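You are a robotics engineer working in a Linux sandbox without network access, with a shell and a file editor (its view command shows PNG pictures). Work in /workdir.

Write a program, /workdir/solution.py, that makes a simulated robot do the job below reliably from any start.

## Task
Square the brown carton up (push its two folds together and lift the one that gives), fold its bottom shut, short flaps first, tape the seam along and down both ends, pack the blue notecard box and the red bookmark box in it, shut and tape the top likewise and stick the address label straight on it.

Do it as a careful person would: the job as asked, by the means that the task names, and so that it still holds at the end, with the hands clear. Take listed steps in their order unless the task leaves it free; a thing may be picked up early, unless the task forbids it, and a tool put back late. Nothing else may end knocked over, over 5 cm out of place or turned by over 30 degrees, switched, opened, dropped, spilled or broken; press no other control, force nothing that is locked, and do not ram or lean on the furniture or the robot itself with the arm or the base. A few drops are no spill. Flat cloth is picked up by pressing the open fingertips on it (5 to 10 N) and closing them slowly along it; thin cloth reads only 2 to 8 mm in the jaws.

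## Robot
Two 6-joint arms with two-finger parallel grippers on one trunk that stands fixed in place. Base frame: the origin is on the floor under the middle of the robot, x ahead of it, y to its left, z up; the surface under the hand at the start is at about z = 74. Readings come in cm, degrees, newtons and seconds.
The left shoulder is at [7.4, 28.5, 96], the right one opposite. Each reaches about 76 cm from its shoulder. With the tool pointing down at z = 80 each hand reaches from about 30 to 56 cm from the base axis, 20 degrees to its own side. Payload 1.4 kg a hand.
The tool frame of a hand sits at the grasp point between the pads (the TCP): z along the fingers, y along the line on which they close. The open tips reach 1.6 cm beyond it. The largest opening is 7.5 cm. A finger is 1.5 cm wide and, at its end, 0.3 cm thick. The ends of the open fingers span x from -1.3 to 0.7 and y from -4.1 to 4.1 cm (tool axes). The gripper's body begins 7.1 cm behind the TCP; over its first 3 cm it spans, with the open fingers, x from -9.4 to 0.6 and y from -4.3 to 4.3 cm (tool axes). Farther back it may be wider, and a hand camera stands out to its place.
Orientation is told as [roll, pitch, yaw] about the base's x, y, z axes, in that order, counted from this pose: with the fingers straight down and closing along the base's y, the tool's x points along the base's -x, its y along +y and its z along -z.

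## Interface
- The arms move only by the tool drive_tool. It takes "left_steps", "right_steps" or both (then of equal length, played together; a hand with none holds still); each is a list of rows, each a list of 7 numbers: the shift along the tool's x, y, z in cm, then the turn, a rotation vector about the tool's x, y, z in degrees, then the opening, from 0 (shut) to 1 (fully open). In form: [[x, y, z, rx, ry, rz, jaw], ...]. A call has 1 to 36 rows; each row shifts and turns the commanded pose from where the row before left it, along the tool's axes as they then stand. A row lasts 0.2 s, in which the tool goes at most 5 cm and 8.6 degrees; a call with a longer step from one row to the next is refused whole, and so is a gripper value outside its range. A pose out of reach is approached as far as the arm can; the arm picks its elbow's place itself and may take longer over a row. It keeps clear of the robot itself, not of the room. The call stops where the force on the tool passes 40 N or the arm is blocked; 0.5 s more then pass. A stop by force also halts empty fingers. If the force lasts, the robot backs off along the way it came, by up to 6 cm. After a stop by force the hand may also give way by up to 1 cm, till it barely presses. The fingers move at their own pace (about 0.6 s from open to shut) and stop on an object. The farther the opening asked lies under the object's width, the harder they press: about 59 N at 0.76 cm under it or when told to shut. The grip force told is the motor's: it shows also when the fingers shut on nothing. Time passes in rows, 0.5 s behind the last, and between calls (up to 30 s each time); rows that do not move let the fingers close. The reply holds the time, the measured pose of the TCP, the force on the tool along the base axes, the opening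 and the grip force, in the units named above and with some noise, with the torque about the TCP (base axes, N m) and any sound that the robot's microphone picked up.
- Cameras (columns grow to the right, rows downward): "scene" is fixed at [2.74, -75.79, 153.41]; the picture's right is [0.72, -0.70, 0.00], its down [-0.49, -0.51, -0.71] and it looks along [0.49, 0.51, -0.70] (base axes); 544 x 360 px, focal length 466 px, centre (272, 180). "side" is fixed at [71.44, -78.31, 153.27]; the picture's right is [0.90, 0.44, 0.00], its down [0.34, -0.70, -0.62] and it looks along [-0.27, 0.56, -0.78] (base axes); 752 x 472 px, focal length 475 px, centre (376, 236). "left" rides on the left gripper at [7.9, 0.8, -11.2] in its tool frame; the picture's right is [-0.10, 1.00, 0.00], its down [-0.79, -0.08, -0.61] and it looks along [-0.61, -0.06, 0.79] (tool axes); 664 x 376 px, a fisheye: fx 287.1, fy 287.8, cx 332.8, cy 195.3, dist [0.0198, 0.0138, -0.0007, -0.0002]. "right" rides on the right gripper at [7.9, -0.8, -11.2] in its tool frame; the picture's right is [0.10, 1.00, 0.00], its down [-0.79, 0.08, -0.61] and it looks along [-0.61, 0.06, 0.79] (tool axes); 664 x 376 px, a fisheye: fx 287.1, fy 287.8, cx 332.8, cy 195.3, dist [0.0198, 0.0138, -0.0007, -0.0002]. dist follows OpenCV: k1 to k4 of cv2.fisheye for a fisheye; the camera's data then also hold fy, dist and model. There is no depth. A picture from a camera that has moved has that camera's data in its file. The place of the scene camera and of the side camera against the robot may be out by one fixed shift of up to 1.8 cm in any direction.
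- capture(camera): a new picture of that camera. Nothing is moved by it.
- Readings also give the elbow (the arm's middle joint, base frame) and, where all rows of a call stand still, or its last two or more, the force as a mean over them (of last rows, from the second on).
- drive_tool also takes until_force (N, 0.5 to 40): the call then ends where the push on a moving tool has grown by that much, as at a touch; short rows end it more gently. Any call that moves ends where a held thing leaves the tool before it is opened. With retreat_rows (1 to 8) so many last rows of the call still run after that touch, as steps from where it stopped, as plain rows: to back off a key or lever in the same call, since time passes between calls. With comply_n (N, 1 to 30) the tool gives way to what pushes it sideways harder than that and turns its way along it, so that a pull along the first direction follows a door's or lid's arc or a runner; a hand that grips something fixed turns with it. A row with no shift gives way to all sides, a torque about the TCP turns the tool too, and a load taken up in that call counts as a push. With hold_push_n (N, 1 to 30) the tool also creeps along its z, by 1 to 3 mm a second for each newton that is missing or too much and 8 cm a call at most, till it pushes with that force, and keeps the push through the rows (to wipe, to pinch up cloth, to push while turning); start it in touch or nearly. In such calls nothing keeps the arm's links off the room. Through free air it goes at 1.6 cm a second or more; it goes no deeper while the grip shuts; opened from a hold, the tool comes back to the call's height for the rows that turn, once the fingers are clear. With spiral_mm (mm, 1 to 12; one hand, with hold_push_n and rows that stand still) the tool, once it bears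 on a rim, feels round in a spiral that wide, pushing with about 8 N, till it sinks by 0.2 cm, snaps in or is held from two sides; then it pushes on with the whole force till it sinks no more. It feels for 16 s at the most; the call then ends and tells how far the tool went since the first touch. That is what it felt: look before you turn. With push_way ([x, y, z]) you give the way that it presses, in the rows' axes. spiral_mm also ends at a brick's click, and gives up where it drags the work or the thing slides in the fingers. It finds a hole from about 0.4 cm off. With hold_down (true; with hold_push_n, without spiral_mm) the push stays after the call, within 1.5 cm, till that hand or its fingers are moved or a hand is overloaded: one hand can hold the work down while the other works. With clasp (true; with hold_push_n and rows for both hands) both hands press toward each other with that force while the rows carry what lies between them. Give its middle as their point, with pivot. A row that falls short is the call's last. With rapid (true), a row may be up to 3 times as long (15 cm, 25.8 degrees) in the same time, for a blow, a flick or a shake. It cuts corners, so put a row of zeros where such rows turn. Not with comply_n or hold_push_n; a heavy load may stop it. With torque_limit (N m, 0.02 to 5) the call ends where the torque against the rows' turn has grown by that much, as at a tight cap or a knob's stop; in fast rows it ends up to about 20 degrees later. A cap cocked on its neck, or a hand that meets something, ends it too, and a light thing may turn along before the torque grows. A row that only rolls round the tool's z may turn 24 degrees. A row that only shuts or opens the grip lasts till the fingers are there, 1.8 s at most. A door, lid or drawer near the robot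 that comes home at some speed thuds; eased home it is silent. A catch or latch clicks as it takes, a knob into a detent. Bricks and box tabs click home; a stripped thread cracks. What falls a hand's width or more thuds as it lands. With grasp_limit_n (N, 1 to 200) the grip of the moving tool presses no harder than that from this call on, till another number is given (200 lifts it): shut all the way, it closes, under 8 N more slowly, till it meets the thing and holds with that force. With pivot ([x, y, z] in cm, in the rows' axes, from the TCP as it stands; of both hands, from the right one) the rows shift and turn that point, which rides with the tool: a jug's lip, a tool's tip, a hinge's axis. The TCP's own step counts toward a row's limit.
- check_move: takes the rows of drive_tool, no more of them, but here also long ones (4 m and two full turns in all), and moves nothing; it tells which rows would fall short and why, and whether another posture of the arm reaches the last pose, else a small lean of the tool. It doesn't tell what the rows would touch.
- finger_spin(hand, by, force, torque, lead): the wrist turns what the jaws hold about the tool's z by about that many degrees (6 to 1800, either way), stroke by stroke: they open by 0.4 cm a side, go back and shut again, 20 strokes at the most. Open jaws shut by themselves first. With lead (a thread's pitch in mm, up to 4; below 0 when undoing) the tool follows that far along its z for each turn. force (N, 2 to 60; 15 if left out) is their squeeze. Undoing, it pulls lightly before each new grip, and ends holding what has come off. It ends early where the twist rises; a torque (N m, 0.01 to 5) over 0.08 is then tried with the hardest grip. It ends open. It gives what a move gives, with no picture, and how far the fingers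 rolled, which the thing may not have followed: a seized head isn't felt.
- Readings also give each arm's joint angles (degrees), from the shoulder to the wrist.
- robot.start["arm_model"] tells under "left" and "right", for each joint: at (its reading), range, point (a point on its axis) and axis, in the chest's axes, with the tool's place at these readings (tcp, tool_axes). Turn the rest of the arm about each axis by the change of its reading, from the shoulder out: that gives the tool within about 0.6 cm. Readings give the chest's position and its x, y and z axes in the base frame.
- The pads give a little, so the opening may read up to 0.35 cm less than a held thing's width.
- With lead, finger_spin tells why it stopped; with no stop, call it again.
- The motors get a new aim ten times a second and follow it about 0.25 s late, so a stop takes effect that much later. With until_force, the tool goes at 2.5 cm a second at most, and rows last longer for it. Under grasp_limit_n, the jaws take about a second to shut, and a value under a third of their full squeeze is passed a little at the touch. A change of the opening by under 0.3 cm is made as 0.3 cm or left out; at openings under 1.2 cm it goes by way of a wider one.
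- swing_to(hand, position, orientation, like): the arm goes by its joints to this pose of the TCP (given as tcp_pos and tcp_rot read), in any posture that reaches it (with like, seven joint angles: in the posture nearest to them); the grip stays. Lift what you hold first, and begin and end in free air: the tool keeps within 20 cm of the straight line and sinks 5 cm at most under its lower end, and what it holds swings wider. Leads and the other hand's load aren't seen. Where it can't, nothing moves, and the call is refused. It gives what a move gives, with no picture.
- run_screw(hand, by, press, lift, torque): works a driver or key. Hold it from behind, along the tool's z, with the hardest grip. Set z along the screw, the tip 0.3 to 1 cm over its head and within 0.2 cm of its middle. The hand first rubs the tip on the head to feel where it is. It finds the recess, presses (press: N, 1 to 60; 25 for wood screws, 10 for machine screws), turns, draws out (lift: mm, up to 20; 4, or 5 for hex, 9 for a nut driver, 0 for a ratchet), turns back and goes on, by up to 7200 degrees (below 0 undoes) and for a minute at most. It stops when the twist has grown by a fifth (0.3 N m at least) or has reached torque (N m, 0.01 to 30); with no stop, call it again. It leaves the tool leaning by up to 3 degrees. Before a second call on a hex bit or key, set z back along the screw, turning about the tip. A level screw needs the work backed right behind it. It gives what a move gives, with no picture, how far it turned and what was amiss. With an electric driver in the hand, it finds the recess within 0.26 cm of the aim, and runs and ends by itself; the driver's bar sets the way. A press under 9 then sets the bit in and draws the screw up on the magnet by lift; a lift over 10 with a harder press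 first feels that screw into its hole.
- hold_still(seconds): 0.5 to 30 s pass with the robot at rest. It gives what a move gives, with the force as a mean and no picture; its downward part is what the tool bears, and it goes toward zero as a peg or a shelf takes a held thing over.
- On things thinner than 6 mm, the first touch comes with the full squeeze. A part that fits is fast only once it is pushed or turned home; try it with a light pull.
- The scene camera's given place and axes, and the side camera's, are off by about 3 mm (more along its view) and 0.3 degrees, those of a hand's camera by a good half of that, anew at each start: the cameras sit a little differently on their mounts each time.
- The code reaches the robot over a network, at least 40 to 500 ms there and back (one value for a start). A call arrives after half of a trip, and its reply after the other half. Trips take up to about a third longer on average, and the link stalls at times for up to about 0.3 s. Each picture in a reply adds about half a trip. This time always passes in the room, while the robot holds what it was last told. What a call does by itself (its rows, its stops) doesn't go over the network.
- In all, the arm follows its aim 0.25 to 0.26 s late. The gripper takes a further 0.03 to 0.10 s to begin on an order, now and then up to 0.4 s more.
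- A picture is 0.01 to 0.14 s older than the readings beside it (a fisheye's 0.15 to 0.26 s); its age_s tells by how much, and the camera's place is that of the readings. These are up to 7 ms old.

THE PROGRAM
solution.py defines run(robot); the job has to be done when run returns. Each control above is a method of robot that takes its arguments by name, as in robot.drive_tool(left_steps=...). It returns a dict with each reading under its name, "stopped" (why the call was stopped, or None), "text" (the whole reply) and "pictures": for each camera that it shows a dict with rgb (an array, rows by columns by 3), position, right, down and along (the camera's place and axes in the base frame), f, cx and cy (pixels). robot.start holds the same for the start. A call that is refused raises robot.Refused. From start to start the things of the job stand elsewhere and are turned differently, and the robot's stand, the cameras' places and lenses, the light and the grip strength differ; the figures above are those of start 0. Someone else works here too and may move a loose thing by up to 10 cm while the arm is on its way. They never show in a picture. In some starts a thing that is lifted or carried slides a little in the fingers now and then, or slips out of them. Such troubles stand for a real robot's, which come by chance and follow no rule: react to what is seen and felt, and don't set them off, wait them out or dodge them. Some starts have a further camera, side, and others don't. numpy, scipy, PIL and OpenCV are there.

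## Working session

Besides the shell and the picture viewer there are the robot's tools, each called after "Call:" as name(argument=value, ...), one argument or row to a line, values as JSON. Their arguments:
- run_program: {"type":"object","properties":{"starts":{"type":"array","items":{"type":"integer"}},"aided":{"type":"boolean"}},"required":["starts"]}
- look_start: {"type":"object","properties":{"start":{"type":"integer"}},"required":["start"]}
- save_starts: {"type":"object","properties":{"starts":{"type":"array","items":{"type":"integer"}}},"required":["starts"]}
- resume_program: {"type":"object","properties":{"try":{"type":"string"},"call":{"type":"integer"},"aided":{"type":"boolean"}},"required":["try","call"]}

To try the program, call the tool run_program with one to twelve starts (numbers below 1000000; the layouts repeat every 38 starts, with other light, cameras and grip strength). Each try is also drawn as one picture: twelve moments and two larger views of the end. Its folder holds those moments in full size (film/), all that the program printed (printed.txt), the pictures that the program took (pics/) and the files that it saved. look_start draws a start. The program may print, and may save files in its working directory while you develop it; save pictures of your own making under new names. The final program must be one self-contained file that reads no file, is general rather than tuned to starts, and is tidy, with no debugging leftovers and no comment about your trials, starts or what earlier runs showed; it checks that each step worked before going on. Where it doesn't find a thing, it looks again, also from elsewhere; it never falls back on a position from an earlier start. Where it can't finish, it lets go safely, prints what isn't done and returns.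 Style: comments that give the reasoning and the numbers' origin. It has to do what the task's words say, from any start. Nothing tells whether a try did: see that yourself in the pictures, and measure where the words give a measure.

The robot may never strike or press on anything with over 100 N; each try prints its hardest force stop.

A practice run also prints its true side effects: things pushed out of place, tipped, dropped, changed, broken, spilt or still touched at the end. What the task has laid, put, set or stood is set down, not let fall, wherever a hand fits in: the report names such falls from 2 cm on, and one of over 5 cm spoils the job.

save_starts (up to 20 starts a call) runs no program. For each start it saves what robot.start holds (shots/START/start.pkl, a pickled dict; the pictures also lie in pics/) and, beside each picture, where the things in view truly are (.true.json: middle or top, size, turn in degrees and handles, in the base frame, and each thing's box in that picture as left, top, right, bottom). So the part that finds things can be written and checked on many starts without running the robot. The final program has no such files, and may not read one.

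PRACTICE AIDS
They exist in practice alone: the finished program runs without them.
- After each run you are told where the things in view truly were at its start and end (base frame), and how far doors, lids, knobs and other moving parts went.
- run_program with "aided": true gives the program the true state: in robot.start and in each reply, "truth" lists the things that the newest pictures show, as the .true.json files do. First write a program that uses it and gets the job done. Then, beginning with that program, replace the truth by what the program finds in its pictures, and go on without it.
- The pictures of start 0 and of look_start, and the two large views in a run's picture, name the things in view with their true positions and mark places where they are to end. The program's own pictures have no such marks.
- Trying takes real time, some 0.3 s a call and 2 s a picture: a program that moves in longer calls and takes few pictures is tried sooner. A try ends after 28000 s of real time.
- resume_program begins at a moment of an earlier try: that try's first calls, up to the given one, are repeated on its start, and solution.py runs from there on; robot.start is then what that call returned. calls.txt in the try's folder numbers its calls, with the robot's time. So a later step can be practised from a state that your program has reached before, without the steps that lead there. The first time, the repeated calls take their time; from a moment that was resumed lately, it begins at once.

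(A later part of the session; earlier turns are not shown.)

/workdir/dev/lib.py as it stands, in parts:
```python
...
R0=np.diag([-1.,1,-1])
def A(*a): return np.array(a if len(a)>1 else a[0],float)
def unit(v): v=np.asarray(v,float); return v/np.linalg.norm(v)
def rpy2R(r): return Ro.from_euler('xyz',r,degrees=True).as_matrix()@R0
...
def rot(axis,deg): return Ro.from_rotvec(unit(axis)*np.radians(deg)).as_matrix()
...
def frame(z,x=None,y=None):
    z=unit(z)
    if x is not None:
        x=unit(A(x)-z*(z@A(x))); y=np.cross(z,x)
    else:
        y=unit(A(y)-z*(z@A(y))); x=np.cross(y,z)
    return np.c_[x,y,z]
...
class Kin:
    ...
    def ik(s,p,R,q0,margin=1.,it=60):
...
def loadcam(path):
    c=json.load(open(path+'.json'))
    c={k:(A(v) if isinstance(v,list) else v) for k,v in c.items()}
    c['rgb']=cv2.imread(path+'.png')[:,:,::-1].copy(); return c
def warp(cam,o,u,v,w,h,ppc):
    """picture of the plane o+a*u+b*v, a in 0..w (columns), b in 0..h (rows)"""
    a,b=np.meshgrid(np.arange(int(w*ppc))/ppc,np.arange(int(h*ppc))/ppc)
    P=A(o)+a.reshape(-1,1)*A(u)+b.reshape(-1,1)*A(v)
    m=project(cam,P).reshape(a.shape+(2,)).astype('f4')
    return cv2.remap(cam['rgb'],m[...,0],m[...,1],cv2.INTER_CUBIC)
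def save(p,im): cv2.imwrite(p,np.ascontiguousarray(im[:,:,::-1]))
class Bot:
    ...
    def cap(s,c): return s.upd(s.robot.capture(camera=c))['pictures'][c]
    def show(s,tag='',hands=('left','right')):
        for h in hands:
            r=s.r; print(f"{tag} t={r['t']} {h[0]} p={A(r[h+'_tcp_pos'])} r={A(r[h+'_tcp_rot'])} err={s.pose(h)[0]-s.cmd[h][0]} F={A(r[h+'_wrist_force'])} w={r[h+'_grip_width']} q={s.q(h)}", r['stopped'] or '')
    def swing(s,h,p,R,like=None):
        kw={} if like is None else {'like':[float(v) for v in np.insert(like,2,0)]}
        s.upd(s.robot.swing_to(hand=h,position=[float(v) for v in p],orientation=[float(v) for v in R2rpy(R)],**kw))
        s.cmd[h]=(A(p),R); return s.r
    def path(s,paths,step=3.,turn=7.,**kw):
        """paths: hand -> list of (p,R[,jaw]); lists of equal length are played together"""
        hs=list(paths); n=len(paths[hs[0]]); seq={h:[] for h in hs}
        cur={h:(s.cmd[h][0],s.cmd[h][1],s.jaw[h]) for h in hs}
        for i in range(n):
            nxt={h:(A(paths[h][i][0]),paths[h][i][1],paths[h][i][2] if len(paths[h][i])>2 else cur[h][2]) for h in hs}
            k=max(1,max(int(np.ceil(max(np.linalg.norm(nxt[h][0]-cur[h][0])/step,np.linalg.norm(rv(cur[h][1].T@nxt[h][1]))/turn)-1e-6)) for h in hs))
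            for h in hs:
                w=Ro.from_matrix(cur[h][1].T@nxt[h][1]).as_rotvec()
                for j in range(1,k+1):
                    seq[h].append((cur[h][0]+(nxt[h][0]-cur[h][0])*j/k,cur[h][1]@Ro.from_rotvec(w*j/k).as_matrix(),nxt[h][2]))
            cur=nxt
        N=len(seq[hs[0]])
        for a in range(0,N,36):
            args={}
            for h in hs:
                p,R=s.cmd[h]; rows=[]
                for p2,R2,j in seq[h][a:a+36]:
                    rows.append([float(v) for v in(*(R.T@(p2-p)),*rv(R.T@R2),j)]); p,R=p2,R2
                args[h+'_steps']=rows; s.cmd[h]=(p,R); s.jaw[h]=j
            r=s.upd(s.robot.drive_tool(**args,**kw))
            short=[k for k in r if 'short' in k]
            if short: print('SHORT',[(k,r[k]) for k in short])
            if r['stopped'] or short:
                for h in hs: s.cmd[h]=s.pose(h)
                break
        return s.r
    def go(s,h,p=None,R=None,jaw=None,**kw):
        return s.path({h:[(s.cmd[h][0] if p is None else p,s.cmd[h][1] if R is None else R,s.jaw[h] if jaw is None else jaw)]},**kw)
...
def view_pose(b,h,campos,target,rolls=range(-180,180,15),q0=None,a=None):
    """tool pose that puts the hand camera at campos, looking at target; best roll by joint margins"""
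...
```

Call:
run_program(
  starts=[33],
)

```text
start 33: the program ran to its end; ended at 30 s after 25 calls; force stops 0; side effects: none; picture: runs/006_start33/film.png
truly, at the start (base frame, cm): brown carton middle [46.6, -14.8, 74.2], turned -90.0 degrees; blue notecard box middle [41.0, 21.1, 75.6], turned 99.0 degrees; brown carton inside top [42.4, -14.8, 81.6], turned -90.0 degrees; red bookmark box middle [41.6, 9.8, 75.3], turned 139.0 degrees; address label middle [56.7, 9.0, 81.5], turned -90.0 degrees; brown carton left bottom flap middle [38.5, -11.5, 74.8], turned to 0.0 degrees (shut 90.0, open 0.0); brown carton front bottom flap middle [38.1, -14.8, 74.2], turned to 0.0 degrees (shut 90.0, open 0.0); brown carton left wall middle [46.6, -11.5, 74.8], turned to 2.0 degrees (shut 90.0, open 0.0); brown carton back bottom flap middle [38.1, -29.2, 75.1], turned to 0.0 degrees (shut 90.0, open 0.0); brown carton back wall middle [46.6, -29.2, 75.1], turned to 178.0 degrees (shut 90.0, open 0.0); brown carton left top flap middle [54.7, -11.5, 74.8], turned to 0.0 degrees (shut 90.0, open 0.0); brown carton front top flap middle [55.1, -14.8, 74.2], turned to 0.0 degrees (shut 90.0, open 0.0); brown carton right wall middle [46.6, -32.5, 74.4], turned to 2.0 degrees (shut 90.0, open 0.0); brown carton back top flap middle [55.1, -29.2, 75.1], turned to 0.0 degrees (shut 90.0, open 0.0); label feeder middle [60.2, 9.0, 77.7], turned -90.0 degrees
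truly, at the end (base frame, cm): brown carton middle [46.6, -14.8, 74.2], turned -90.0 degrees; blue notecard box middle [41.0, 21.1, 75.6], turned 99.0 degrees; brown carton inside top [42.4, -14.8, 81.6], turned -90.0 degrees; red bookmark box middle [41.6, 9.8, 75.3], turned 139.0 degrees; address label middle [56.7, 9.0, 81.5], turned -90.0 degrees; red tape gun middle [49.5, -52.6, 76.9], turned 10.0 degrees; brown carton right wall middle [46.6, -32.5, 74.4], turned to 2.0 degrees (shut 90.0, open 0.0); brown carton right top flap middle [54.7, -32.5, 74.4], turned to -0.0 degrees (shut 90.0, open 0.0); brown carton right bottom flap middle [38.5, -32.5, 74.4], turned to -0.0 degrees (shut 90.0, open 0.0); brown carton back wall middle [46.6, -29.2, 75.1], turned to 178.0 degrees (shut 90.0, open 0.0); brown carton back top flap middle [55.1, -29.2, 75.1], turned to 0.0 degrees (shut 90.0, open 0.0); brown carton back bottom flap middle [38.1, -29.2, 75.1], turned to 0.0 degrees (shut 90.0, open 0.0); brown carton front top flap middle [55.1, -14.8, 74.2], turned to 0.0 degrees (shut 90.0, open 0.0); brown carton front bottom flap middle [38.1, -14.8, 74.2], turned to 0.0 degrees (shut 90.0, open 0.0); brown carton left wall middle [46.6, -11.5, 74.8], turned to 2.0 degrees (shut 90.0, open 0.0); brown carton left top flap middle [54.7, -11.5, 74.8], turned to 0.0 degrees (shut 90.0, open 0.0)
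truly, parts that move: brown carton left bottom flap turns from 90 (shut) to 0 (open) degrees: 0 at the start, 0 to 0 on the way, 0 at the end; brown carton front bottom flap turns from 90 (shut) to 0 (open) degrees: 0 at the start, 0 to 0 on the way, 0 at the end; brown carton left wall turns from 90 (shut) to 0 (open) degrees: 2 at the start, 2 to 2 on the way, 2 at the end; brown carton back bottom flap turns from 90 (shut) to 0 (open) degrees: 0 at the start, 0 to 0 on the way, 0 at the end; brown carton back wall turns from 90 (shut) to 0 (open) degrees: 178 at the start, 178 to 178 on the way, 178 at the end; brown carton left top flap turns from 90 (shut) to 0 (open) degrees: 0 at the start, 0 to 0 on the way, 0 at the end; brown carton front top flap turns from 90 (shut) to 0 (open) degrees: 0 at the start, 0 to 0 on the way, 0 at the end; brown carton right wall turns from 90 (shut) to 0 (open) degrees: 2 at the start, 2 to 2 on the way, 2 at the end
(60, -12, 103) [ 72.94 -15.8  100.43] [ 7.14 57.97 35.67 27.98 83.58 63.02] 60
(60, -30, 103) [ 72.36 -25.4   99.18] [ 12.31  59.84  34.27  30.3  112.78 -52.12] -60
(62, -22, 100) [ 71.42 -26.85  91.27] [-5.47 61.14 45.23 31.2  71.81 85.83] 90
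(60, -54, 95) [ 60.62 -49.15  82.17] [ -11.44   77.48   20.22   73.18  102.91 -101.68] -90
(54, -38, 89) [ 60.69 -49.58  85.89] [-13.85  56.36  54.19  39.44 120.42  41.23] 0
(52, -68, 89) [ 56.84 -55.86  84.79] [ -35.13   63.83   42.21   63.92   47.96 -112.14] -30
no (64, -42, 91)
no (64, -64, 92)
(45, -42, 93) [ 44.84 -53.61  85.68] [-28.65  39.58  78.7   52.21 110.49  64.38] 0
no (45, -66, 92)
(45, -54, 96) [ 46.73 -49.4   83.18] [-15.07  51.77  67.54  64.49 103.95 -74.61] -60
```

```bash
cd /workdir; cat >> dev/lib.py <<'E'
def look(cam,target,fov,n=400,up=Z):
    """pinhole re-rendering of a picture, centred on target"""
    al=unit(A(target)-cam['position']); r=unit(np.cross(al,up)); d=np.cross(al,r)
    w=2*np.tan(np.radians(fov/2))
    return warp(cam,cam['position']+al-(r+d)*w/2,r,d,w*1.0001,w*1.0001,n/w)[:n,:n]
def tile(ims,nc):
    h=max(i.shape[0] for i in ims); w=max(i.shape[1] for i in ims); nr=-(-len(ims)//nc)
    o=np.zeros((h*nr,w*nc,3),'u1')
    for k,i in enumerate(ims): o[k//nc*h:k//nc*h+i.shape[0],k%nc*w:k%nc*w+i.shape[1]]=i
    return o
def pics(run,cam='*'):
    import glob
    d=sorted(glob.glob(f'/workdir/runs/{int(run):03d}_*'))[0]
    return [loadcam(f[:-4]) for f in sorted(glob.glob(f'{d}/pics/[0-9]*_{cam}.png'))]
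E
cat > /tmp/a.py <<'E'
import sys,glob; sys.path.insert(0,'/workdir/dev')
from lib import *
P=pics(6,'right')[1:]
up=unit([0.5,0,0.866])
ims=[warp(c,A(78.5,2,74)+up*36,-Y,-up,48,38,16) for c in P[:3]]
save('/workdir/v/a.png',tile(ims[:2],2))
N=(61,-54,77)
ims=[look(c,N,45,450,up=X if i==0 else Z) for i,c in enumerate(P[3:6])]+[look(c,(46,-54,77),75,450,up=X) for c in P[6:]]
save('/workdir/v/b.png',tile(ims,3))
E
python3 /tmp/a.py
```

```text
(no output)
```

View /workdir/v/a.png

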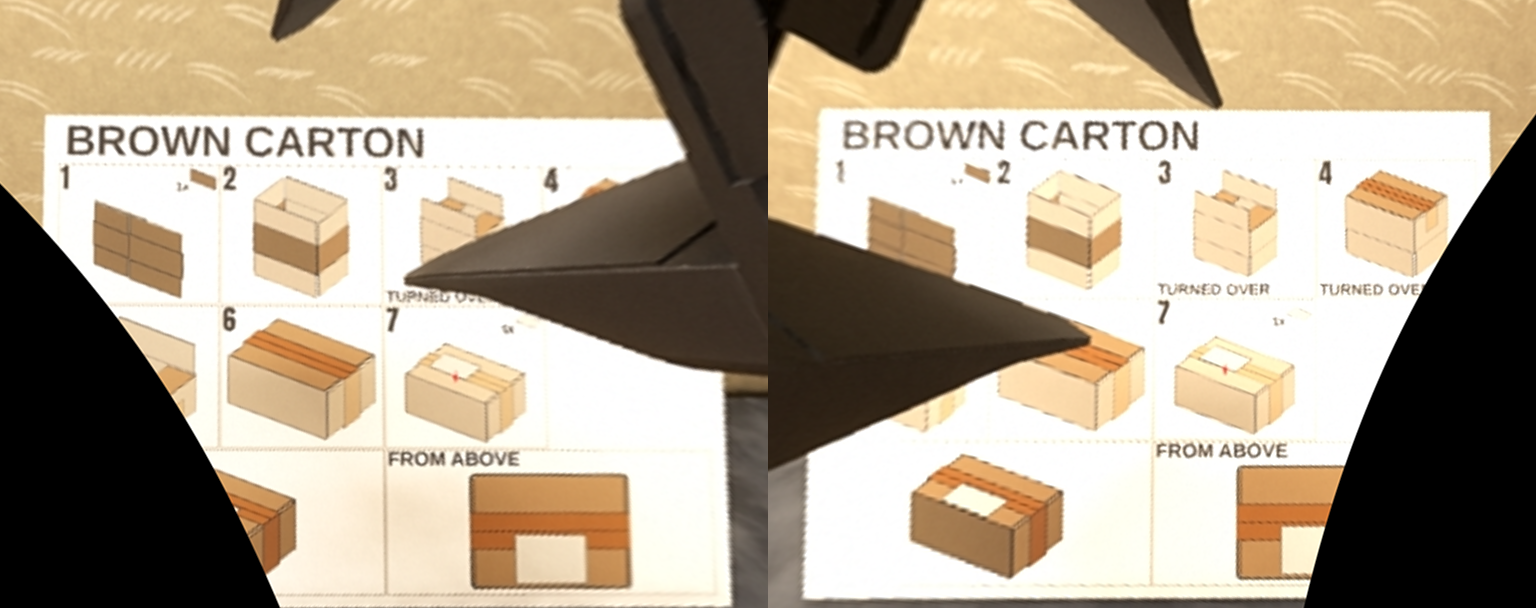

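View /workdir/v/b.png

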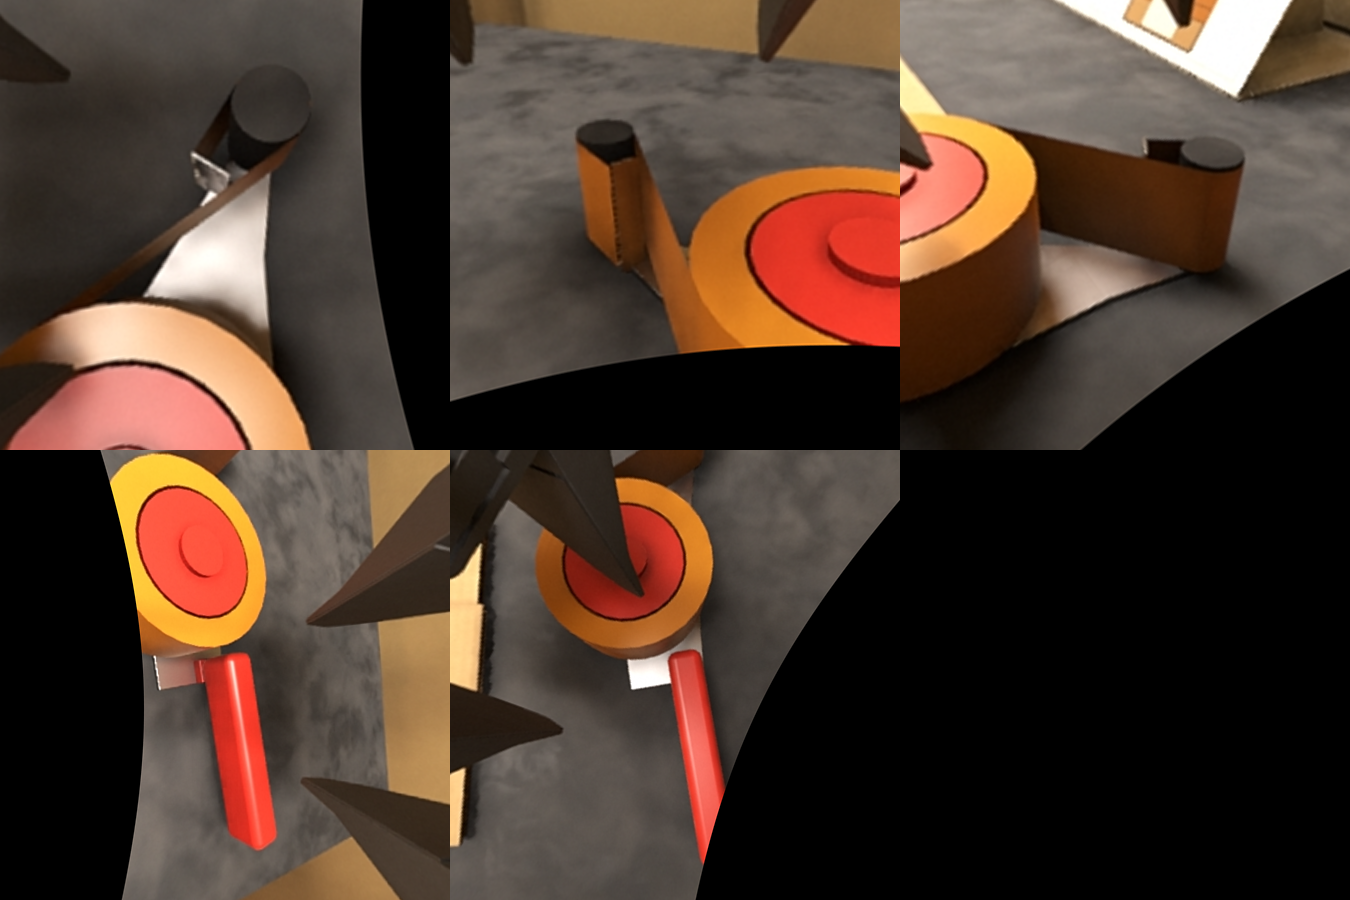

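```bash
cd /workdir; cat >> dev/lib.py <<'E'
def cart(b,tag=''):
    o=[]
    for n in('right wall','left wall','back wall','left bottom flap','right bottom flap','front bottom flap','back bottom flap','left top flap','right top flap','front top flap','back top flap'):
        t=b.T.get('brown carton '+n)
        o.append(''.join(w[0] for w in n.split())+'='+(f"{t['now']:.0f}" if t else '?'))
    t=b.T.get('brown carton',{})
    print(tag,' '.join(o),t.get('centre'),t.get('yaw'),t.get('tilt'))
E
cat > solution.py <<'E'
import sys; sys.path.insert(0,'/workdir/dev')
from lib import *
def run(robot):
    b=Bot(robot)
    v=view_pose(b,'left',(38,14,101),(38,-15,98)); print(v[1],v[3])
    b.swing('right',A(36,-15,92),rpy2R([0,0,0]))
    b.swing('left',v[1],v[2],v[3])
    for yaw,j in((0,1),(45,1),(90,1),(90,0),(0,0),(-90,1)):
        b.go('right',R=rpy2R([0,0,yaw]),jaw=j); b.go('right'); b.cap('left'); b.show('',['right'])
    b.go('right',R=rpy2R([0,0,0]),jaw=0)
    b.swing('left',A(42,4,90),rpy2R([0,0,0])); b.go('left',jaw=0)
    b.swing('right',A(46.6,-42.5,86),rpy2R([0,0,0]))
    b.go('left',A(46.6,-2,85))
    b.path({'left':[(A(46.6,-2,76.2),R0)],'right':[(A(46.6,-42.5,76.2),R0)]},step=1.5); b.show()
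    b.cap('side'); b.cap('left'); b.cap('right')
    for i in range(8):
        b.path({'left':[(A(46.6,-2-min(i+1,4)*.5,76.0),R0)],'right':[(A(46.6,-42.5+(i+1)*.6,76.0),R0)]},step=0.5); b.show(); cart(b)
    b.cap('side'); b.cap('scene')
E
```

```text
(no output)
```

Call:
run_program(
  starts=[33],
  aided=true,
)

```text
start 33: the program ran to its end; ended at 44 s after 39 calls; force stops 0; side effects: order carton back is still touched; picture: runs/007_start33/film.png
truly, at the start (base frame, cm): brown carton middle [46.6, -14.8, 74.2], turned -90.0 degrees; blue notecard box middle [41.0, 21.1, 75.6], turned 99.0 degrees; brown carton inside top [42.4, -14.8, 81.6], turned -90.0 degrees; red bookmark box middle [41.6, 9.8, 75.3], turned 139.0 degrees; address label middle [56.7, 9.0, 81.5], turned -90.0 degrees; brown carton left bottom flap middle [38.5, -11.5, 74.8], turned to 0.0 degrees (shut 90.0, open 0.0); brown carton front bottom flap middle [38.1, -14.8, 74.2], turned to 0.0 degrees (shut 90.0, open 0.0); brown carton left wall middle [46.6, -11.5, 74.8], turned to 2.0 degrees (shut 90.0, open 0.0); brown carton back bottom flap middle [38.1, -29.2, 75.1], turned to 0.0 degrees (shut 90.0, open 0.0); brown carton back wall middle [46.6, -29.2, 75.1], turned to 178.0 degrees (shut 90.0, open 0.0); brown carton left top flap middle [54.7, -11.5, 74.8], turned to 0.0 degrees (shut 90.0, open 0.0); brown carton front top flap middle [55.1, -14.8, 74.2], turned to 0.0 degrees (shut 90.0, open 0.0); brown carton right wall middle [46.6, -32.5, 74.4], turned to 2.0 degrees (shut 90.0, open 0.0); brown carton back top flap middle [55.1, -29.2, 75.1], turned to 0.0 degrees (shut 90.0, open 0.0); label feeder middle [60.2, 9.0, 77.7], turned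 -90.0 degrees
truly, at the end (base frame, cm): brown carton middle [46.6, -12.9, 74.2], turned -90.0 degrees; blue notecard box middle [41.0, 21.1, 75.6], turned 99.0 degrees; brown carton inside top [42.4, -12.9, 81.6], turned -90.0 degrees; red bookmark box middle [41.6, 9.8, 75.3], turned 139.0 degrees; address label middle [56.7, 9.0, 81.5], turned -90.0 degrees; brown carton back wall middle [46.7, -27.4, 75.1], turned to 178.0 degrees (shut 90.0, open 0.0); brown carton left wall middle [46.6, -9.7, 74.8], turned to 2.0 degrees (shut 90.0, open 0.0); brown carton right bottom flap middle [38.6, -30.7, 74.4], turned to -0.0 degrees (shut 90.0, open 0.0); brown carton left bottom flap middle [38.5, -9.7, 74.8], turned to 0.0 degrees (shut 90.0, open 0.0); brown carton back bottom flap middle [38.2, -27.4, 75.1], turned to 0.0 degrees (shut 90.0, open 0.0); brown carton back top flap middle [55.2, -27.4, 75.1], turned to 0.0 degrees (shut 90.0, open 0.0); red tape gun middle [49.5, -52.6, 76.9], turned 10.0 degrees; brown carton left top flap middle [54.7, -9.6, 74.8], turned to 0.0 degrees (shut 90.0, open 0.0); brown carton front bottom flap middle [38.1, -13.0, 74.2], turned to 0.0 degrees (shut 90.0, open 0.0); brown carton front top flap middle [55.1, -12.9, 74.2], turned to 0.0 degrees (shut 90.0, open 0.0); label feeder middle [60.2, 9.0, 77.7], turned -90.0 degrees
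truly, parts that move: brown carton left bottom flap turns from 90 (shut) to 0 (open) degrees: 0 at the start, 0 to 0 on the way, 0 at the end; brown carton front bottom flap turns from 90 (shut) to 0 (open) degrees: 0 at the start, 0 to 0 on the way, 0 at the end; brown carton left wall turns from 90 (shut) to 0 (open) degrees: 2 at the start, 2 to 2 on the way, 2 at the end; brown carton back bottom flap turns from 90 (shut) to 0 (open) degrees: 0 at the start, 0 to 0 on the way, 0 at the end; brown carton back wall turns from 90 (shut) to 0 (open) degrees: 178 at the start, 178 to 178 on the way, 178 at the end; brown carton left top flap turns from 90 (shut) to 0 (open) degrees: 0 at the start, 0 to 0 on the way, 0 at the end; brown carton front top flap turns from 90 (shut) to 0 (open) degrees: 0 at the start, 0 to 0 on the way, 0 at the end; brown carton right wall turns from 90 (shut) to 0 (open) degrees: 2 at the start, 2 to 2 on the way, 2 at the end
7.5 43.2 68.8 90.  34.7] 
 t=36.7 r p=[ 46.56 -41.55  75.97] r=[-0.5  0.2 -0.1] err=[-0.04 -0.25 -0.03] F=[-0.4 -0.7 -0.2] w=0.0 q=[-14.2  55.5  74.1  50.6  90.5 -14.2] 
 rw=2 lw=2 bw=178 lbf=0 rbf=-0 fbf=0 bbf=0 ltf=0 rtf=? ftf=0 btf=0 [46.6, -14.8, 74.2] -90.0 0
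 t=37.8 l p=[44.07  0.06 79.07] r=[-0.3 -0.5  0. ] err=[-2.53  3.56  3.07] F=[-1.7  2.2 -0.5] w=0.0 q=[35.2 68.8 40.4 70.2 90.  35.2] 
 t=37.8 r p=[ 46.5  -40.88  75.85] r=[-0.4  0.4 -0.1] err=[-0.1  -0.18 -0.15] F=[ 2.5 -0.7  0. ] w=0.0 q=[-13.4  55.4  74.6  50.3  90.5 -13.4] 
 rw=2 lw=2 bw=178 lbf=0 rbf=-0 fbf=0 bbf=0 ltf=0 rtf=? ftf=0 btf=0 [46.6, -14.8, 74.2] -90.0 0
 t=38.9 l p=[44.1  -0.48 79.05] r=[-0.3 -0.5  0. ] err=[-2.5   3.52  3.05] F=[-2.   0.3 -1. ] w=0.0 q=[35.6 70.4 37.2 71.8 90.  35.6] 
 t=38.9 r p=[ 46.47 -40.35  75.67] r=[-0.4  0.5 -0.1] err=[-0.13 -0.25 -0.33] F=[0.2 0.1 1. ] w=0.0 q=[-12.8  55.3  75.3  49.8  90.5 -12.7] 
 rw=2 lw=2 bw=178 lbf=0 rbf=-0 fbf=0 bbf=0 ltf=0 rtf=? ftf=0 btf=0 [46.6, -14.8, 74.2] -90.0 0
 t=40.0 l p=[44.11 -0.48 79.06] r=[-0.3 -0.5  0. ] err=[-2.49  3.52  3.06] F=[-0.7  2.  -0.4] w=0.0 q=[35.6 70.4 37.2 71.7 90.  35.6] 
 t=40.0 r p=[ 46.47 -39.76  75.71] r=[-0.4  0.4 -0.1] err=[-0.13 -0.26 -0.29] F=[ 1.2  0.4 -0.2] w=0.0 q=[-12.1  54.9  75.9  49.5  90.5 -12. ] 
 rw=2 lw=2 bw=178 lbf=0 rbf=-0 fbf=0 bbf=0 ltf=0 rtf=? ftf=0 btf=0 [46.6, -14.6, 74.2] -90.0 0
 t=41.1 l p=[44.11 -0.49 79.05] r=[-0.3 -0.5  0. ] err=[-2.49  3.51  3.05] F=[-1.8  0.5 -0.1] w=0.0 q=[35.6 70.4 37.2 71.7 90.  35.6] 
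 t=41.1 r p=[ 46.49 -39.23  75.72] r=[-0.4  0.4 -0.1] err=[-0.11 -0.33 -0.28] F=[0.6 0.  0.1] w=0.0 q=[-11.5  54.7  76.4  49.3  90.5 -11.4] 
 rw=2 lw=2 bw=178 lbf=0 rbf=-0 fbf=0 bbf=0 ltf=0 rtf=? ftf=0 btf=0 [46.6, -14.1, 74.2] -90.0 0
 t=42.2 l p=[44.11 -0.49 79.05] r=[-0.3 -0.5  0. ] err=[-2.49  3.51  3.05] F=[-1.6  1.5  0.1] w=0.0 q=[35.6 70.4 37.2 71.7 90.  35.6] 
 t=42.2 r p=[ 46.48 -38.6   75.72] r=[-0.4  0.4 -0.1] err=[-0.12 -0.3  -0.28] F=[-0.7 -0.4 -0.7] w=0.0 q=[-10.7  54.5  76.8  49.1  90.4 -10.6] 
 rw=2 lw=2 bw=178 lbf=0 rbf=-0 fbf=0 bbf=0 ltf=0 rtf=? ftf=0 btf=0 [46.6, -13.5, 74.2] -90.0 0
 t=43.3 l p=[44.11 -0.49 79.05] r=[-0.3 -0.5  0. ] err=[-2.49  3.51  3.05] F=[-0.6  1.   0.1] w=0.0 q=[35.6 70.4 37.2 71.7 90.  35.6] 
 t=43.3 r p=[ 46.61 -38.04  75.76] r=[-0.4  0.3 -0.1] err=[ 0.01 -0.34 -0.24] F=[0.2 0.3 0.6] w=0.0 q=[-10.   54.3  76.9  49.1  90.4  -9.9] 
 rw=2 lw=2 bw=178 lbf=0 rbf=-0 fbf=0 bbf=0 ltf=0 rtf=? ftf=0 btf=0 [46.6, -12.9, 74.2] -90.0 0
```

```bash
cd /workdir; head -18 runs/007_start33/printed.txt | cut -c1-250; cat > /tmp/a.py <<'E'
import sys,glob; sys.path.insert(0,'/workdir/dev')
from lib import *
P=pics(7,'left')[1:7]
ims=[(255*(warp(c,A(52,-15,116),-X,-Z,32,30,14)/255.)**0.6).astype('u1') for c in P]
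save('/workdir/v/a.png',tile(ims,3))
E
python3 /tmp/a.py
```

```text
[ 37.2    0.75 104.51] [ 25.97   4.4  106.48  19.43  32.54 -35.55]
 t=4.1 r p=[ 35.95 -15.01  91.95] r=[ 0.1  0.2 -0.1] err=[-0.05 -0.01 -0.05] F=[-0.1  1.   0.9] w=7.5 q=[23.5 23.8 89.5 66.8 89.9 23.6] 
 t=7.5 r p=[ 35.95 -15.09  91.98] r=[ 0.2  0.2 44.6] err=[-0.05 -0.09 -0.02] F=[-0.6  0.2 -0.4] w=7.5 q=[ 28.5  24.4  88.7  67.2  89.9 -16.1] 
 t=10.8 r p=[ 36.06 -15.05  91.87] r=[ 0.3  0.1 89.7] err=[ 0.06 -0.05 -0.13] F=[ 0.2  0.8 -0.9] w=7.5 q=[ 32.7  20.3  94.5  65.5  89.9 -57. ] 
 t=13.6 r p=[ 35.95 -15.    91.91] r=[ 0.2  0.1 89.9] err=[-0.05  0.   -0.09] F=[-0.1 -1.4 -0.2] w=0.0 q=[ 32.9  20.1  94.8  65.4  90.  -57. ] 
 t=18.0 r p=[ 35.95 -14.93  91.88] r=[-0.2  0.3  0.5] err=[-0.05  0.07 -0.12] F=[0.9 0.  0.2] w=0.0 q=[23.8 24.2 89.1 67.  90.1 23.2] 
 t=22.7 r p=[ 35.99 -15.03  91.95] r=[ -0.2  -0.1 -89.8] err=[-0.01 -0.03 -0.05] F=[-0.1  0.1 -0.3] w=7.5 q=[ 19.4  11.7 105.5  63.   90.  109.2] 
 t=33.7 l p=[44.08  1.51 79.36] r=[-0.3 -0.5  0.1] err=[-2.52  3.51  3.16] F=[0.1 0.4 0.2] w=0.0 q=[33.9 65.1 47.1 67.2 90.  34. ] 
 t=33.7 r p=[ 46.6  -42.86  76.49] r=[-0.6 -0.1 -0.4] err=[ 0.   -0.36  0.29] F=[-1.   0.4  1.1] w=0.0 q=[-15.8  55.5  72.7  51.6  90.5 -15.4] 
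 t=35.5 l p=[44.01  1.13 79.01] r=[-0.2 -0.4  0.1] err=[-2.59  3.63  3.01] F=[-0.6  0.7  0.6] w=0.0 q=[34.2 66.2 45.7 67.7 90.  34.3] 
 t=35.5 r p=[ 46.68 -42.17  76.21] r=[-0.6 -0.1 -0.1] err=[ 0.08 -0.27  0.21] F=[-0.7 -0.2  0. ] w=0.0 q=[-14.9  55.5  73.3  51.   90.5 -14.8] 
 rw=2 lw=2 bw=178 lbf=0 rbf=-0 fbf=0 bbf=0 ltf=0 rtf=? ftf=0 btf=0 [46.6, -14.8, 74.2] -90.0 0
 t=36.7 l p=[44.04  0.59 78.98] r=[-0.3 -0.4  0. ] err=[-2.56  3.59  2.98] F=[-3.9  3.   0.2] w=0.0 q=[34.7 67.5 43.2 68.8 90.  34.7] 
 t=36.7 r p=[ 46.56 -41.55  75.97] r=[-0.5  0.2 -0.1] err=[-0.04 -0.25 -0.03] F=[-0.4 -0.7 -0.2] w=0.0 q=[-14.2  55.5  74.1  50.6  90.5 -14.2] 
 rw=2 lw=2 bw=178 lbf=0 rbf=-0 fbf=0 bbf=0 ltf=0 rtf=? ftf=0 btf=0 [46.6, -14.8, 74.2] -90.0 0
 t=37.8 l p=[44.07  0.06 79.07] r=[-0.3 -0.5  0. ] err=[-2.53  3.56  3.07] F=[-1.7  2.2 -0.5] w=0.0 q=[35.2 68.8 40.4 70.2 90.  35.2] 
 t=37.8 r p=[ 46.5  -40.88  75.85] r=[-0.4  0.4 -0.1] err=[-0.1  -0.18 -0.15] F=[ 2.5 -0.7  0. ] w=0.0 q=[-13.4  55.4  74.6  50.3  90.5 -13.4] 
 rw=2 lw=2 bw=178 lbf=0 rbf=-0 fbf=0 bbf=0 ltf=0 rtf=? ftf=0 btf=0 [46.6, -14.8, 74.2] -90.0 0
```

View /workdir/v/a.png

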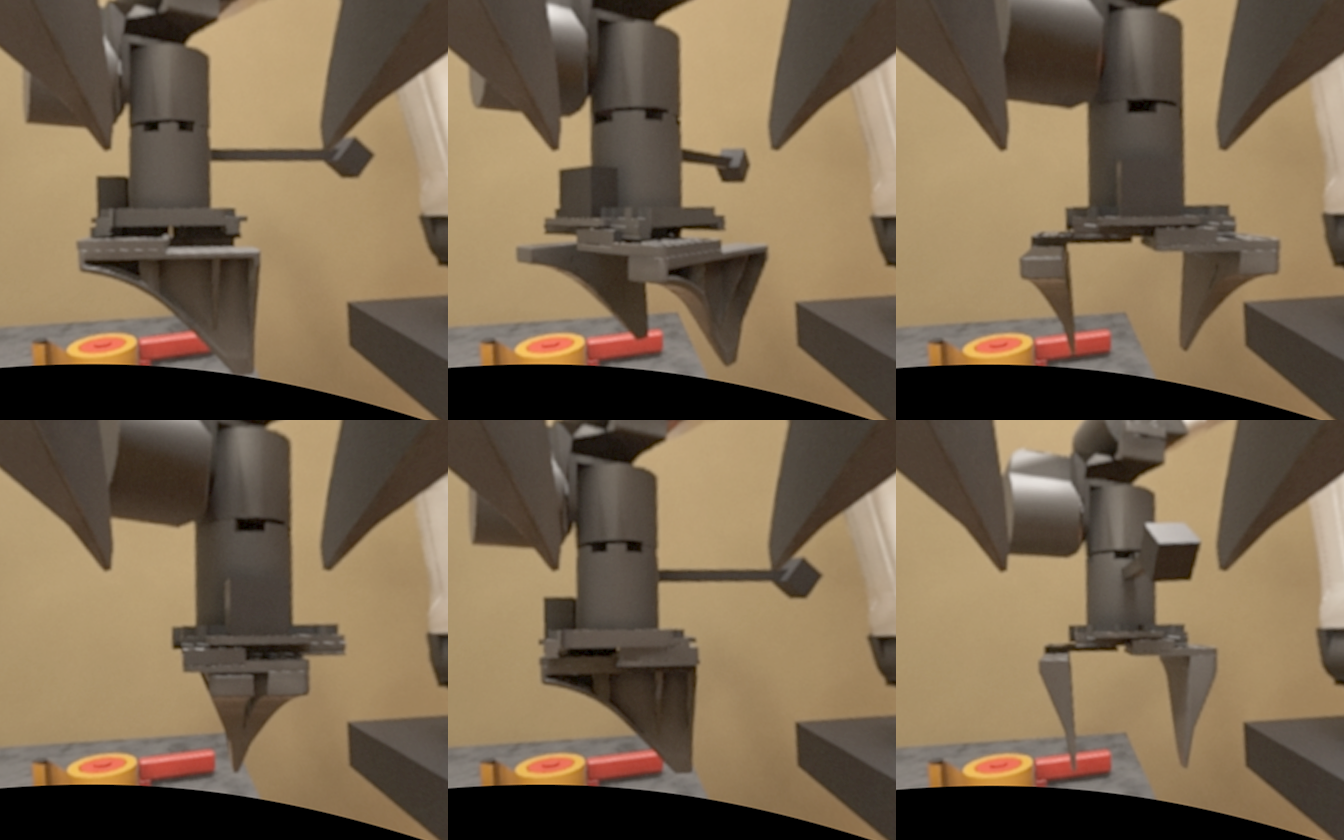

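View /workdir/runs/007_start33/film.png

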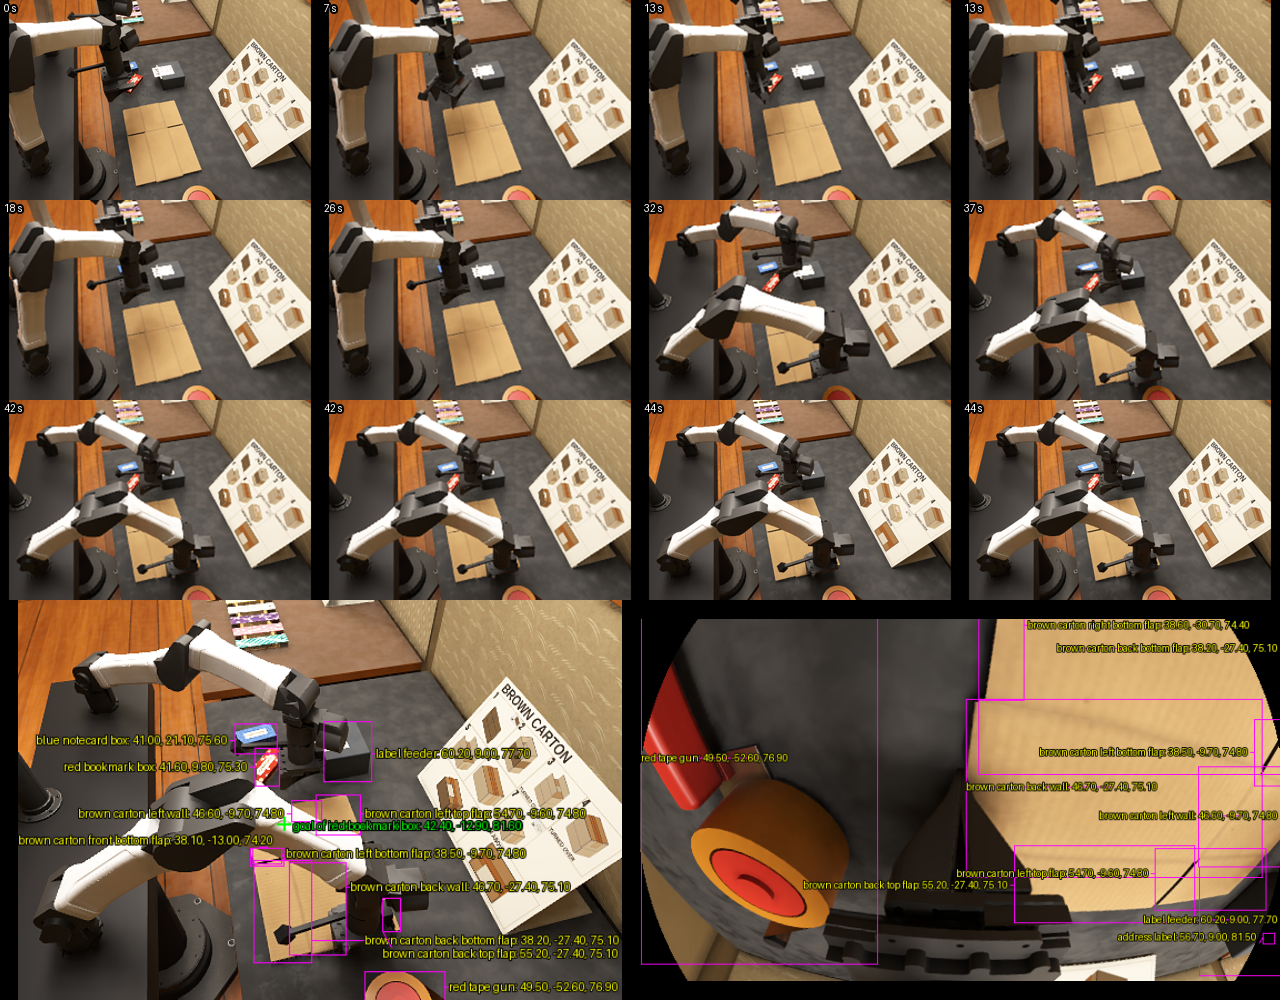

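```bash
cd /workdir; cat >> dev/lib.py <<'E'
SH={'left':A(6,30,96),'right':A(6,-30,96)}
def seed(h,p):
    az=np.degrees(np.arctan2(p[1]-SH[h][1],p[0]-SH[h][0]))*(-1 if h=='left' else 1)
    return A(az,40,80,30,90,0)
def dirv(az,tilt):
    """tool z: heading az (deg from +x), tilt from straight down"""
    a,t=np.radians([az,tilt]); return A(np.sin(t)*np.cos(a),np.sin(t)*np.sin(a),-np.cos(t))
def tool(az,tilt,roll=0):
    """fingers heading az, tilted from straight down; roll 0: camera under/behind, jaws closing level"""
    return rot(Z,az)@rot(Y,-tilt)@R0@rot(Z,roll)
def solve(b,h,p,R):
    k=b.kin[h]; best=None
    for r6 in(0,80,-80):
        q0=seed(h,p); q0[5]=r6
        q,e=k.ik(A(p),R,q0)
        if e<0.05: return q
    return None
def tip(p,R,d=1.6): return A(p)-R[:,2]*d
def sw(b,h,p,R):
    q=solve(b,h,p,R)
    if q is None: raise Exception(f'no ik {h} {p}')
    return b.swing(h,p,R,q)
E
python3 - <<'E'
s=open('/workdir/dev/lib.py').read()
s=s.replace("""        N=len(seq[hs[0]])
""","""        N=len(seq[hs[0]])
        for h in hs:
            q=s.q(h)
            for i,(p2,R2,j) in enumerate(seq[h]):
                q,e=s.kin[h].ik(p2,R2,q)
                if e>0.1: raise Exception(f'unreachable {h} row {i}/{N} p={p2} q={q} e={e:.2f}')
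""")
open('/workdir/dev/lib.py','w').write(s)
E
cat > solution.py <<'E'
import sys; sys.path.insert(0,'/workdir/dev')
from lib import *
def run(robot):
    b=Bot(robot)
    RL=tool(-45,30,-45); RR=frame(unit([0.2,0.6,-0.8]),x=-X)
    b.path({'left':[(*b.cmd['left'],0)],'right':[(*b.cmd['right'],0)]})
    sw(b,'left',tip((46.6,-2,86),RL),RL)
    sw(b,'right',tip((46.6,-42,86),RR),RR)
    b.path({'left':[(tip((46.6,-2.5,74.4),RL),RL)],'right':[(tip((46.6,-42,74.4),RR),RR)]},step=1.5); b.show()
    for i in range(8):
        b.path({'left':[(tip((46.6,-3.5,74.1),RL),RL)],'right':[(tip((46.6,-42+(i+1)*.7,74.1),RR),RR)]},step=0.5); b.show(); cart(b)
    b.cap('side'); b.cap('left'); b.cap('right')
E
```

```text
(no output)
```

Call:
run_program(
  starts=[33],
  aided=true,
)

```text
start 33: the program ran to its end; ended at 16 s after 15 calls; force stops 0; side effects: order carton left is still touched; order carton right is still touched; picture: runs/008_start33/film.png
truly, at the start (base frame, cm): brown carton middle [46.6, -14.8, 74.2], turned -90.0 degrees; blue notecard box middle [41.0, 21.1, 75.6], turned 99.0 degrees; brown carton inside top [42.4, -14.8, 81.6], turned -90.0 degrees; red bookmark box middle [41.6, 9.8, 75.3], turned 139.0 degrees; address label middle [56.7, 9.0, 81.5], turned -90.0 degrees; brown carton left bottom flap middle [38.5, -11.5, 74.8], turned to 0.0 degrees (shut 90.0, open 0.0); brown carton front bottom flap middle [38.1, -14.8, 74.2], turned to 0.0 degrees (shut 90.0, open 0.0); brown carton left wall middle [46.6, -11.5, 74.8], turned to 2.0 degrees (shut 90.0, open 0.0); brown carton back bottom flap middle [38.1, -29.2, 75.1], turned to 0.0 degrees (shut 90.0, open 0.0); brown carton back wall middle [46.6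, -29.2, 75.1], turned to 178.0 degrees (shut 90.0, open 0.0); brown carton left top flap middle [54.7, -11.5, 74.8], turned to 0.0 degrees (shut 90.0, open 0.0); brown carton front top flap middle [55.1, -14.8, 74.2], turned to 0.0 degrees (shut 90.0, open 0.0); brown carton right wall middle [46.6, -32.5, 74.4], turned to 2.0 degrees (shut 90.0, open 0.0); brown carton back top flap middle [55.1, -29.2, 75.1], turned to 0.0 degrees (shut 90.0, open 0.0); label feeder middle [60.2, 9.0, 77.7], turned -90.0 degrees
truly, at the end (base frame, cm): brown carton middle [46.7, -12.9, 74.2], turned -89.0 degrees; blue notecard box middle [41.0, 21.1, 75.6], turned 99.0 degrees; brown carton inside top [42.5, -12.9, 81.6], turned -89.0 degrees; red bookmark box middle [41.6, 9.8, 75.3], turned 139.0 degrees; address label middle [56.7, 9.0, 81.5], turned -90.0 degrees; brown carton left wall middle [46.6, -9.6, 74.8], turned to 2.0 degrees (shut 90.0, open 0.0); brown carton right wall middle [46.8, -30.7, 74.4], turned to 2.0 degrees (shut 90.0, open 0.0); brown carton left bottom flap middle [38.5, -9.7, 74.8], turned to 0.0 degrees (shut 90.0, open 0.0); brown carton right bottom flap middle [38.7, -30.7, 74.4], turned to -0.0 degrees (shut 90.0, open 0.0); brown carton back wall middle [46.8, -27.4, 75.1], turned to 178.0 degrees (shut 90.0, open 0.0); brown carton left top flap middle [54.8, -9.5, 74.8], turned to 0.0 degrees (shut 90.0, open 0.0); brown carton front bottom flap middle [38.2, -13.0, 74.2], turned to 0.0 degrees (shut 90.0, open 0.0); brown carton back bottom flap middle [38.3, -27.5, 75.1], turned to 0.0 degrees (shut 90.0, open 0.0); red tape gun middle [49.5, -52.5, 76.9], turned 9.0 degrees; brown carton front top flap middle [55.2, -12.8, 74.2], turned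 to 0.0 degrees (shut 90.0, open 0.0); brown carton back top flap middle [55.3, -27.3, 75.1], turned to 0.0 degrees (shut 90.0, open 0.0)
truly, parts that move: brown carton left bottom flap turns from 90 (shut) to 0 (open) degrees: 0 at the start, 0 to 0 on the way, 0 at the end; brown carton front bottom flap turns from 90 (shut) to 0 (open) degrees: 0 at the start, 0 to 0 on the way, 0 at the end; brown carton left wall turns from 90 (shut) to 0 (open) degrees: 2 at the start, 2 to 2 on the way, 2 at the end; brown carton back bottom flap turns from 90 (shut) to 0 (open) degrees: 0 at the start, 0 to 0 on the way, 0 at the end; brown carton back wall turns from 90 (shut) to 0 (open) degrees: 178 at the start, 178 to 178 on the way, 178 at the end; brown carton left top flap turns from 90 (shut) to 0 (open) degrees: 0 at the start, 0 to 0 on the way, 0 at the end; brown carton front top flap turns from 90 (shut) to 0 (open) degrees: 0 at the start, 0 to 0 on the way, 0 at the end; brown carton right wall turns from 90 (shut) to 0 (open) degrees: 2 at the start, 2 to 2 on the way, 2 at the end
9 88.6 12.1 85.2 35.8] 
 t=8.7 r p=[ 46.47 -41.46  76.34] r=[39.  -9.3 -7.3] err=[0.18 0.08 0.98] F=[-0.7 -0.7  4. ] w=0.0 q=[-28.1  62.2  67.9  57.8  50.7 -26.9] 
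 rw=2 lw=2 bw=178 lbf=0 rbf=? fbf=0 bbf=0 ltf=0 rtf=? ftf=0 btf=0 [46.6, -14.8, 74.2] -90.0 0
 t=9.8 l p=[46.21 -2.43 76.24] r=[-21.8 -20.8   4.2] err=[0.18 0.5  0.75] F=[-1.2  2.   2.7] w=0.0 q=[34.5 49.9 88.5 12.1 85.2 35.8] 
 t=9.8 r p=[ 46.48 -40.76  75.97] r=[38.9 -9.4 -7.3] err=[0.19 0.08 0.61] F=[-0.3 -0.8  3.5] w=0.0 q=[-27.4  61.4  70.3  55.4  50.7 -26. ] 
 rw=2 lw=2 bw=178 lbf=0 rbf=? fbf=0 bbf=0 ltf=0 rtf=? ftf=0 btf=0 [46.6, -14.8, 74.2] -90.0 0
 t=10.9 l p=[46.21 -2.44 76.24] r=[-21.8 -20.8   4.2] err=[0.18 0.49 0.75] F=[-1.8  2.1  3.2] w=0.0 q=[34.5 49.9 88.5 12.1 85.2 35.8] 
 t=10.9 r p=[ 46.54 -40.28  75.78] r=[38.3 -9.7 -7.2] err=[ 0.25 -0.14  0.42] F=[-0.3 -1.8  3.7] w=0.0 q=[-26.7  60.6  72.1  53.4  51.1 -25. ] 
 rw=2 lw=2 bw=178 lbf=0 rbf=? fbf=0 bbf=0 ltf=0 rtf=? ftf=0 btf=0 [46.6, -14.6, 74.2] -90.0 0
 t=12.0 l p=[46.21 -2.44 76.24] r=[-21.8 -20.8   4.2] err=[0.18 0.49 0.75] F=[-0.9  1.5  2.8] w=0.0 q=[34.5 49.9 88.5 12.1 85.2 35.8] 
 t=12.0 r p=[ 46.62 -39.97  75.76] r=[37.7 -9.9 -7.4] err=[ 0.33 -0.53  0.4 ] F=[ 0.9 -2.2  2.1] w=0.0 q=[-26.2  59.8  73.6  51.7  51.4 -24. ] 
 rw=2 lw=2 bw=178 lbf=0 rbf=? fbf=0 bbf=0 ltf=0 rtf=? ftf=0 btf=0 [46.6, -14.4, 74.2] -90.0 0
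 t=13.1 l p=[46.21 -2.44 76.24] r=[-21.8 -20.8   4.1] err=[0.18 0.49 0.75] F=[-1.5  3.   2.9] w=0.0 q=[34.5 49.9 88.5 12.1 85.2 35.8] 
 t=13.1 r p=[ 46.7  -39.54  75.75] r=[ 37.2 -10.3  -7.3] err=[ 0.41 -0.8   0.39] F=[ 0.2 -2.9  1.9] w=0.0 q=[-25.5  58.8  75.3  49.9  51.7 -23.1] 
 rw=2 lw=2 bw=178 lbf=0 rbf=? fbf=0 bbf=0 ltf=0 rtf=? ftf=0 btf=0 [46.6, -13.9, 74.2] -90.0 0
 t=14.2 l p=[46.21 -2.45 76.24] r=[-21.8 -20.9   4.1] err=[0.18 0.48 0.75] F=[-1.9  2.   2.6] w=0.0 q=[34.5 49.9 88.5 12.1 85.2 35.8] 
 t=14.2 r p=[ 46.73 -38.9   75.73] r=[ 36.9 -10.3  -7.2] err=[ 0.44 -0.86  0.37] F=[-0.5 -3.2  2. ] w=0.0 q=[-24.7  58.   76.8  48.4  52.  -22.1] 
 rw=2 lw=2 bw=178 lbf=0 rbf=? fbf=0 bbf=0 ltf=0 rtf=? ftf=0 btf=0 [46.7, -13.3, 74.2] -90.0 0
 t=15.2 l p=[46.21 -2.45 76.24] r=[-21.8 -20.9   4.1] err=[0.18 0.48 0.75] F=[-1.   1.5  2. ] w=0.0 q=[34.5 49.9 88.5 12.1 85.2 35.8] 
 t=15.2 r p=[ 46.79 -38.46  75.7 ] r=[ 36.6 -10.5  -7.3] err=[ 0.5  -1.12  0.34] F=[ 0.  -3.4  3. ] w=0.0 q=[-24.1  57.2  78.3  46.8  52.2 -21.1] 
 rw=2 lw=2 bw=178 lbf=0 rbf=? fbf=0 bbf=0 ltf=0 rtf=? ftf=0 btf=0 [46.7, -12.9, 74.2] -89.0 0
```

```bash
cd /workdir; cat >> dev/lib.py <<'E'
def quiet():
    sys.stdout=open('log.txt','w',buffering=1)
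E
cat > solution.py <<'E'
import sys; sys.path.insert(0,'/workdir/dev')
from lib import *
def run(robot):
    quiet(); b=Bot(robot)
    RL=tool(-45,30,-45); RR=frame(unit([0.2,0.6,-0.8]),x=-X)
    b.cmd={'left':(tip((46.6,-3.5,74.1),RL),RL),'right':(tip((46.6,-42+8*.7,74.1),RR),RR)}
    y=-36.4
    for i in range(10):
        y+=.7
        b.path({'left':[(tip((46.6,-3.5-.3*i,74.4),RL),RL)],'right':[(tip((46.6,y,74.6+.25*i),RR),RR)]},step=0.5); b.show(); cart(b)
    b.cap('side'); b.cap('left'); b.cap('right')
E
```

```text
(no output)
```

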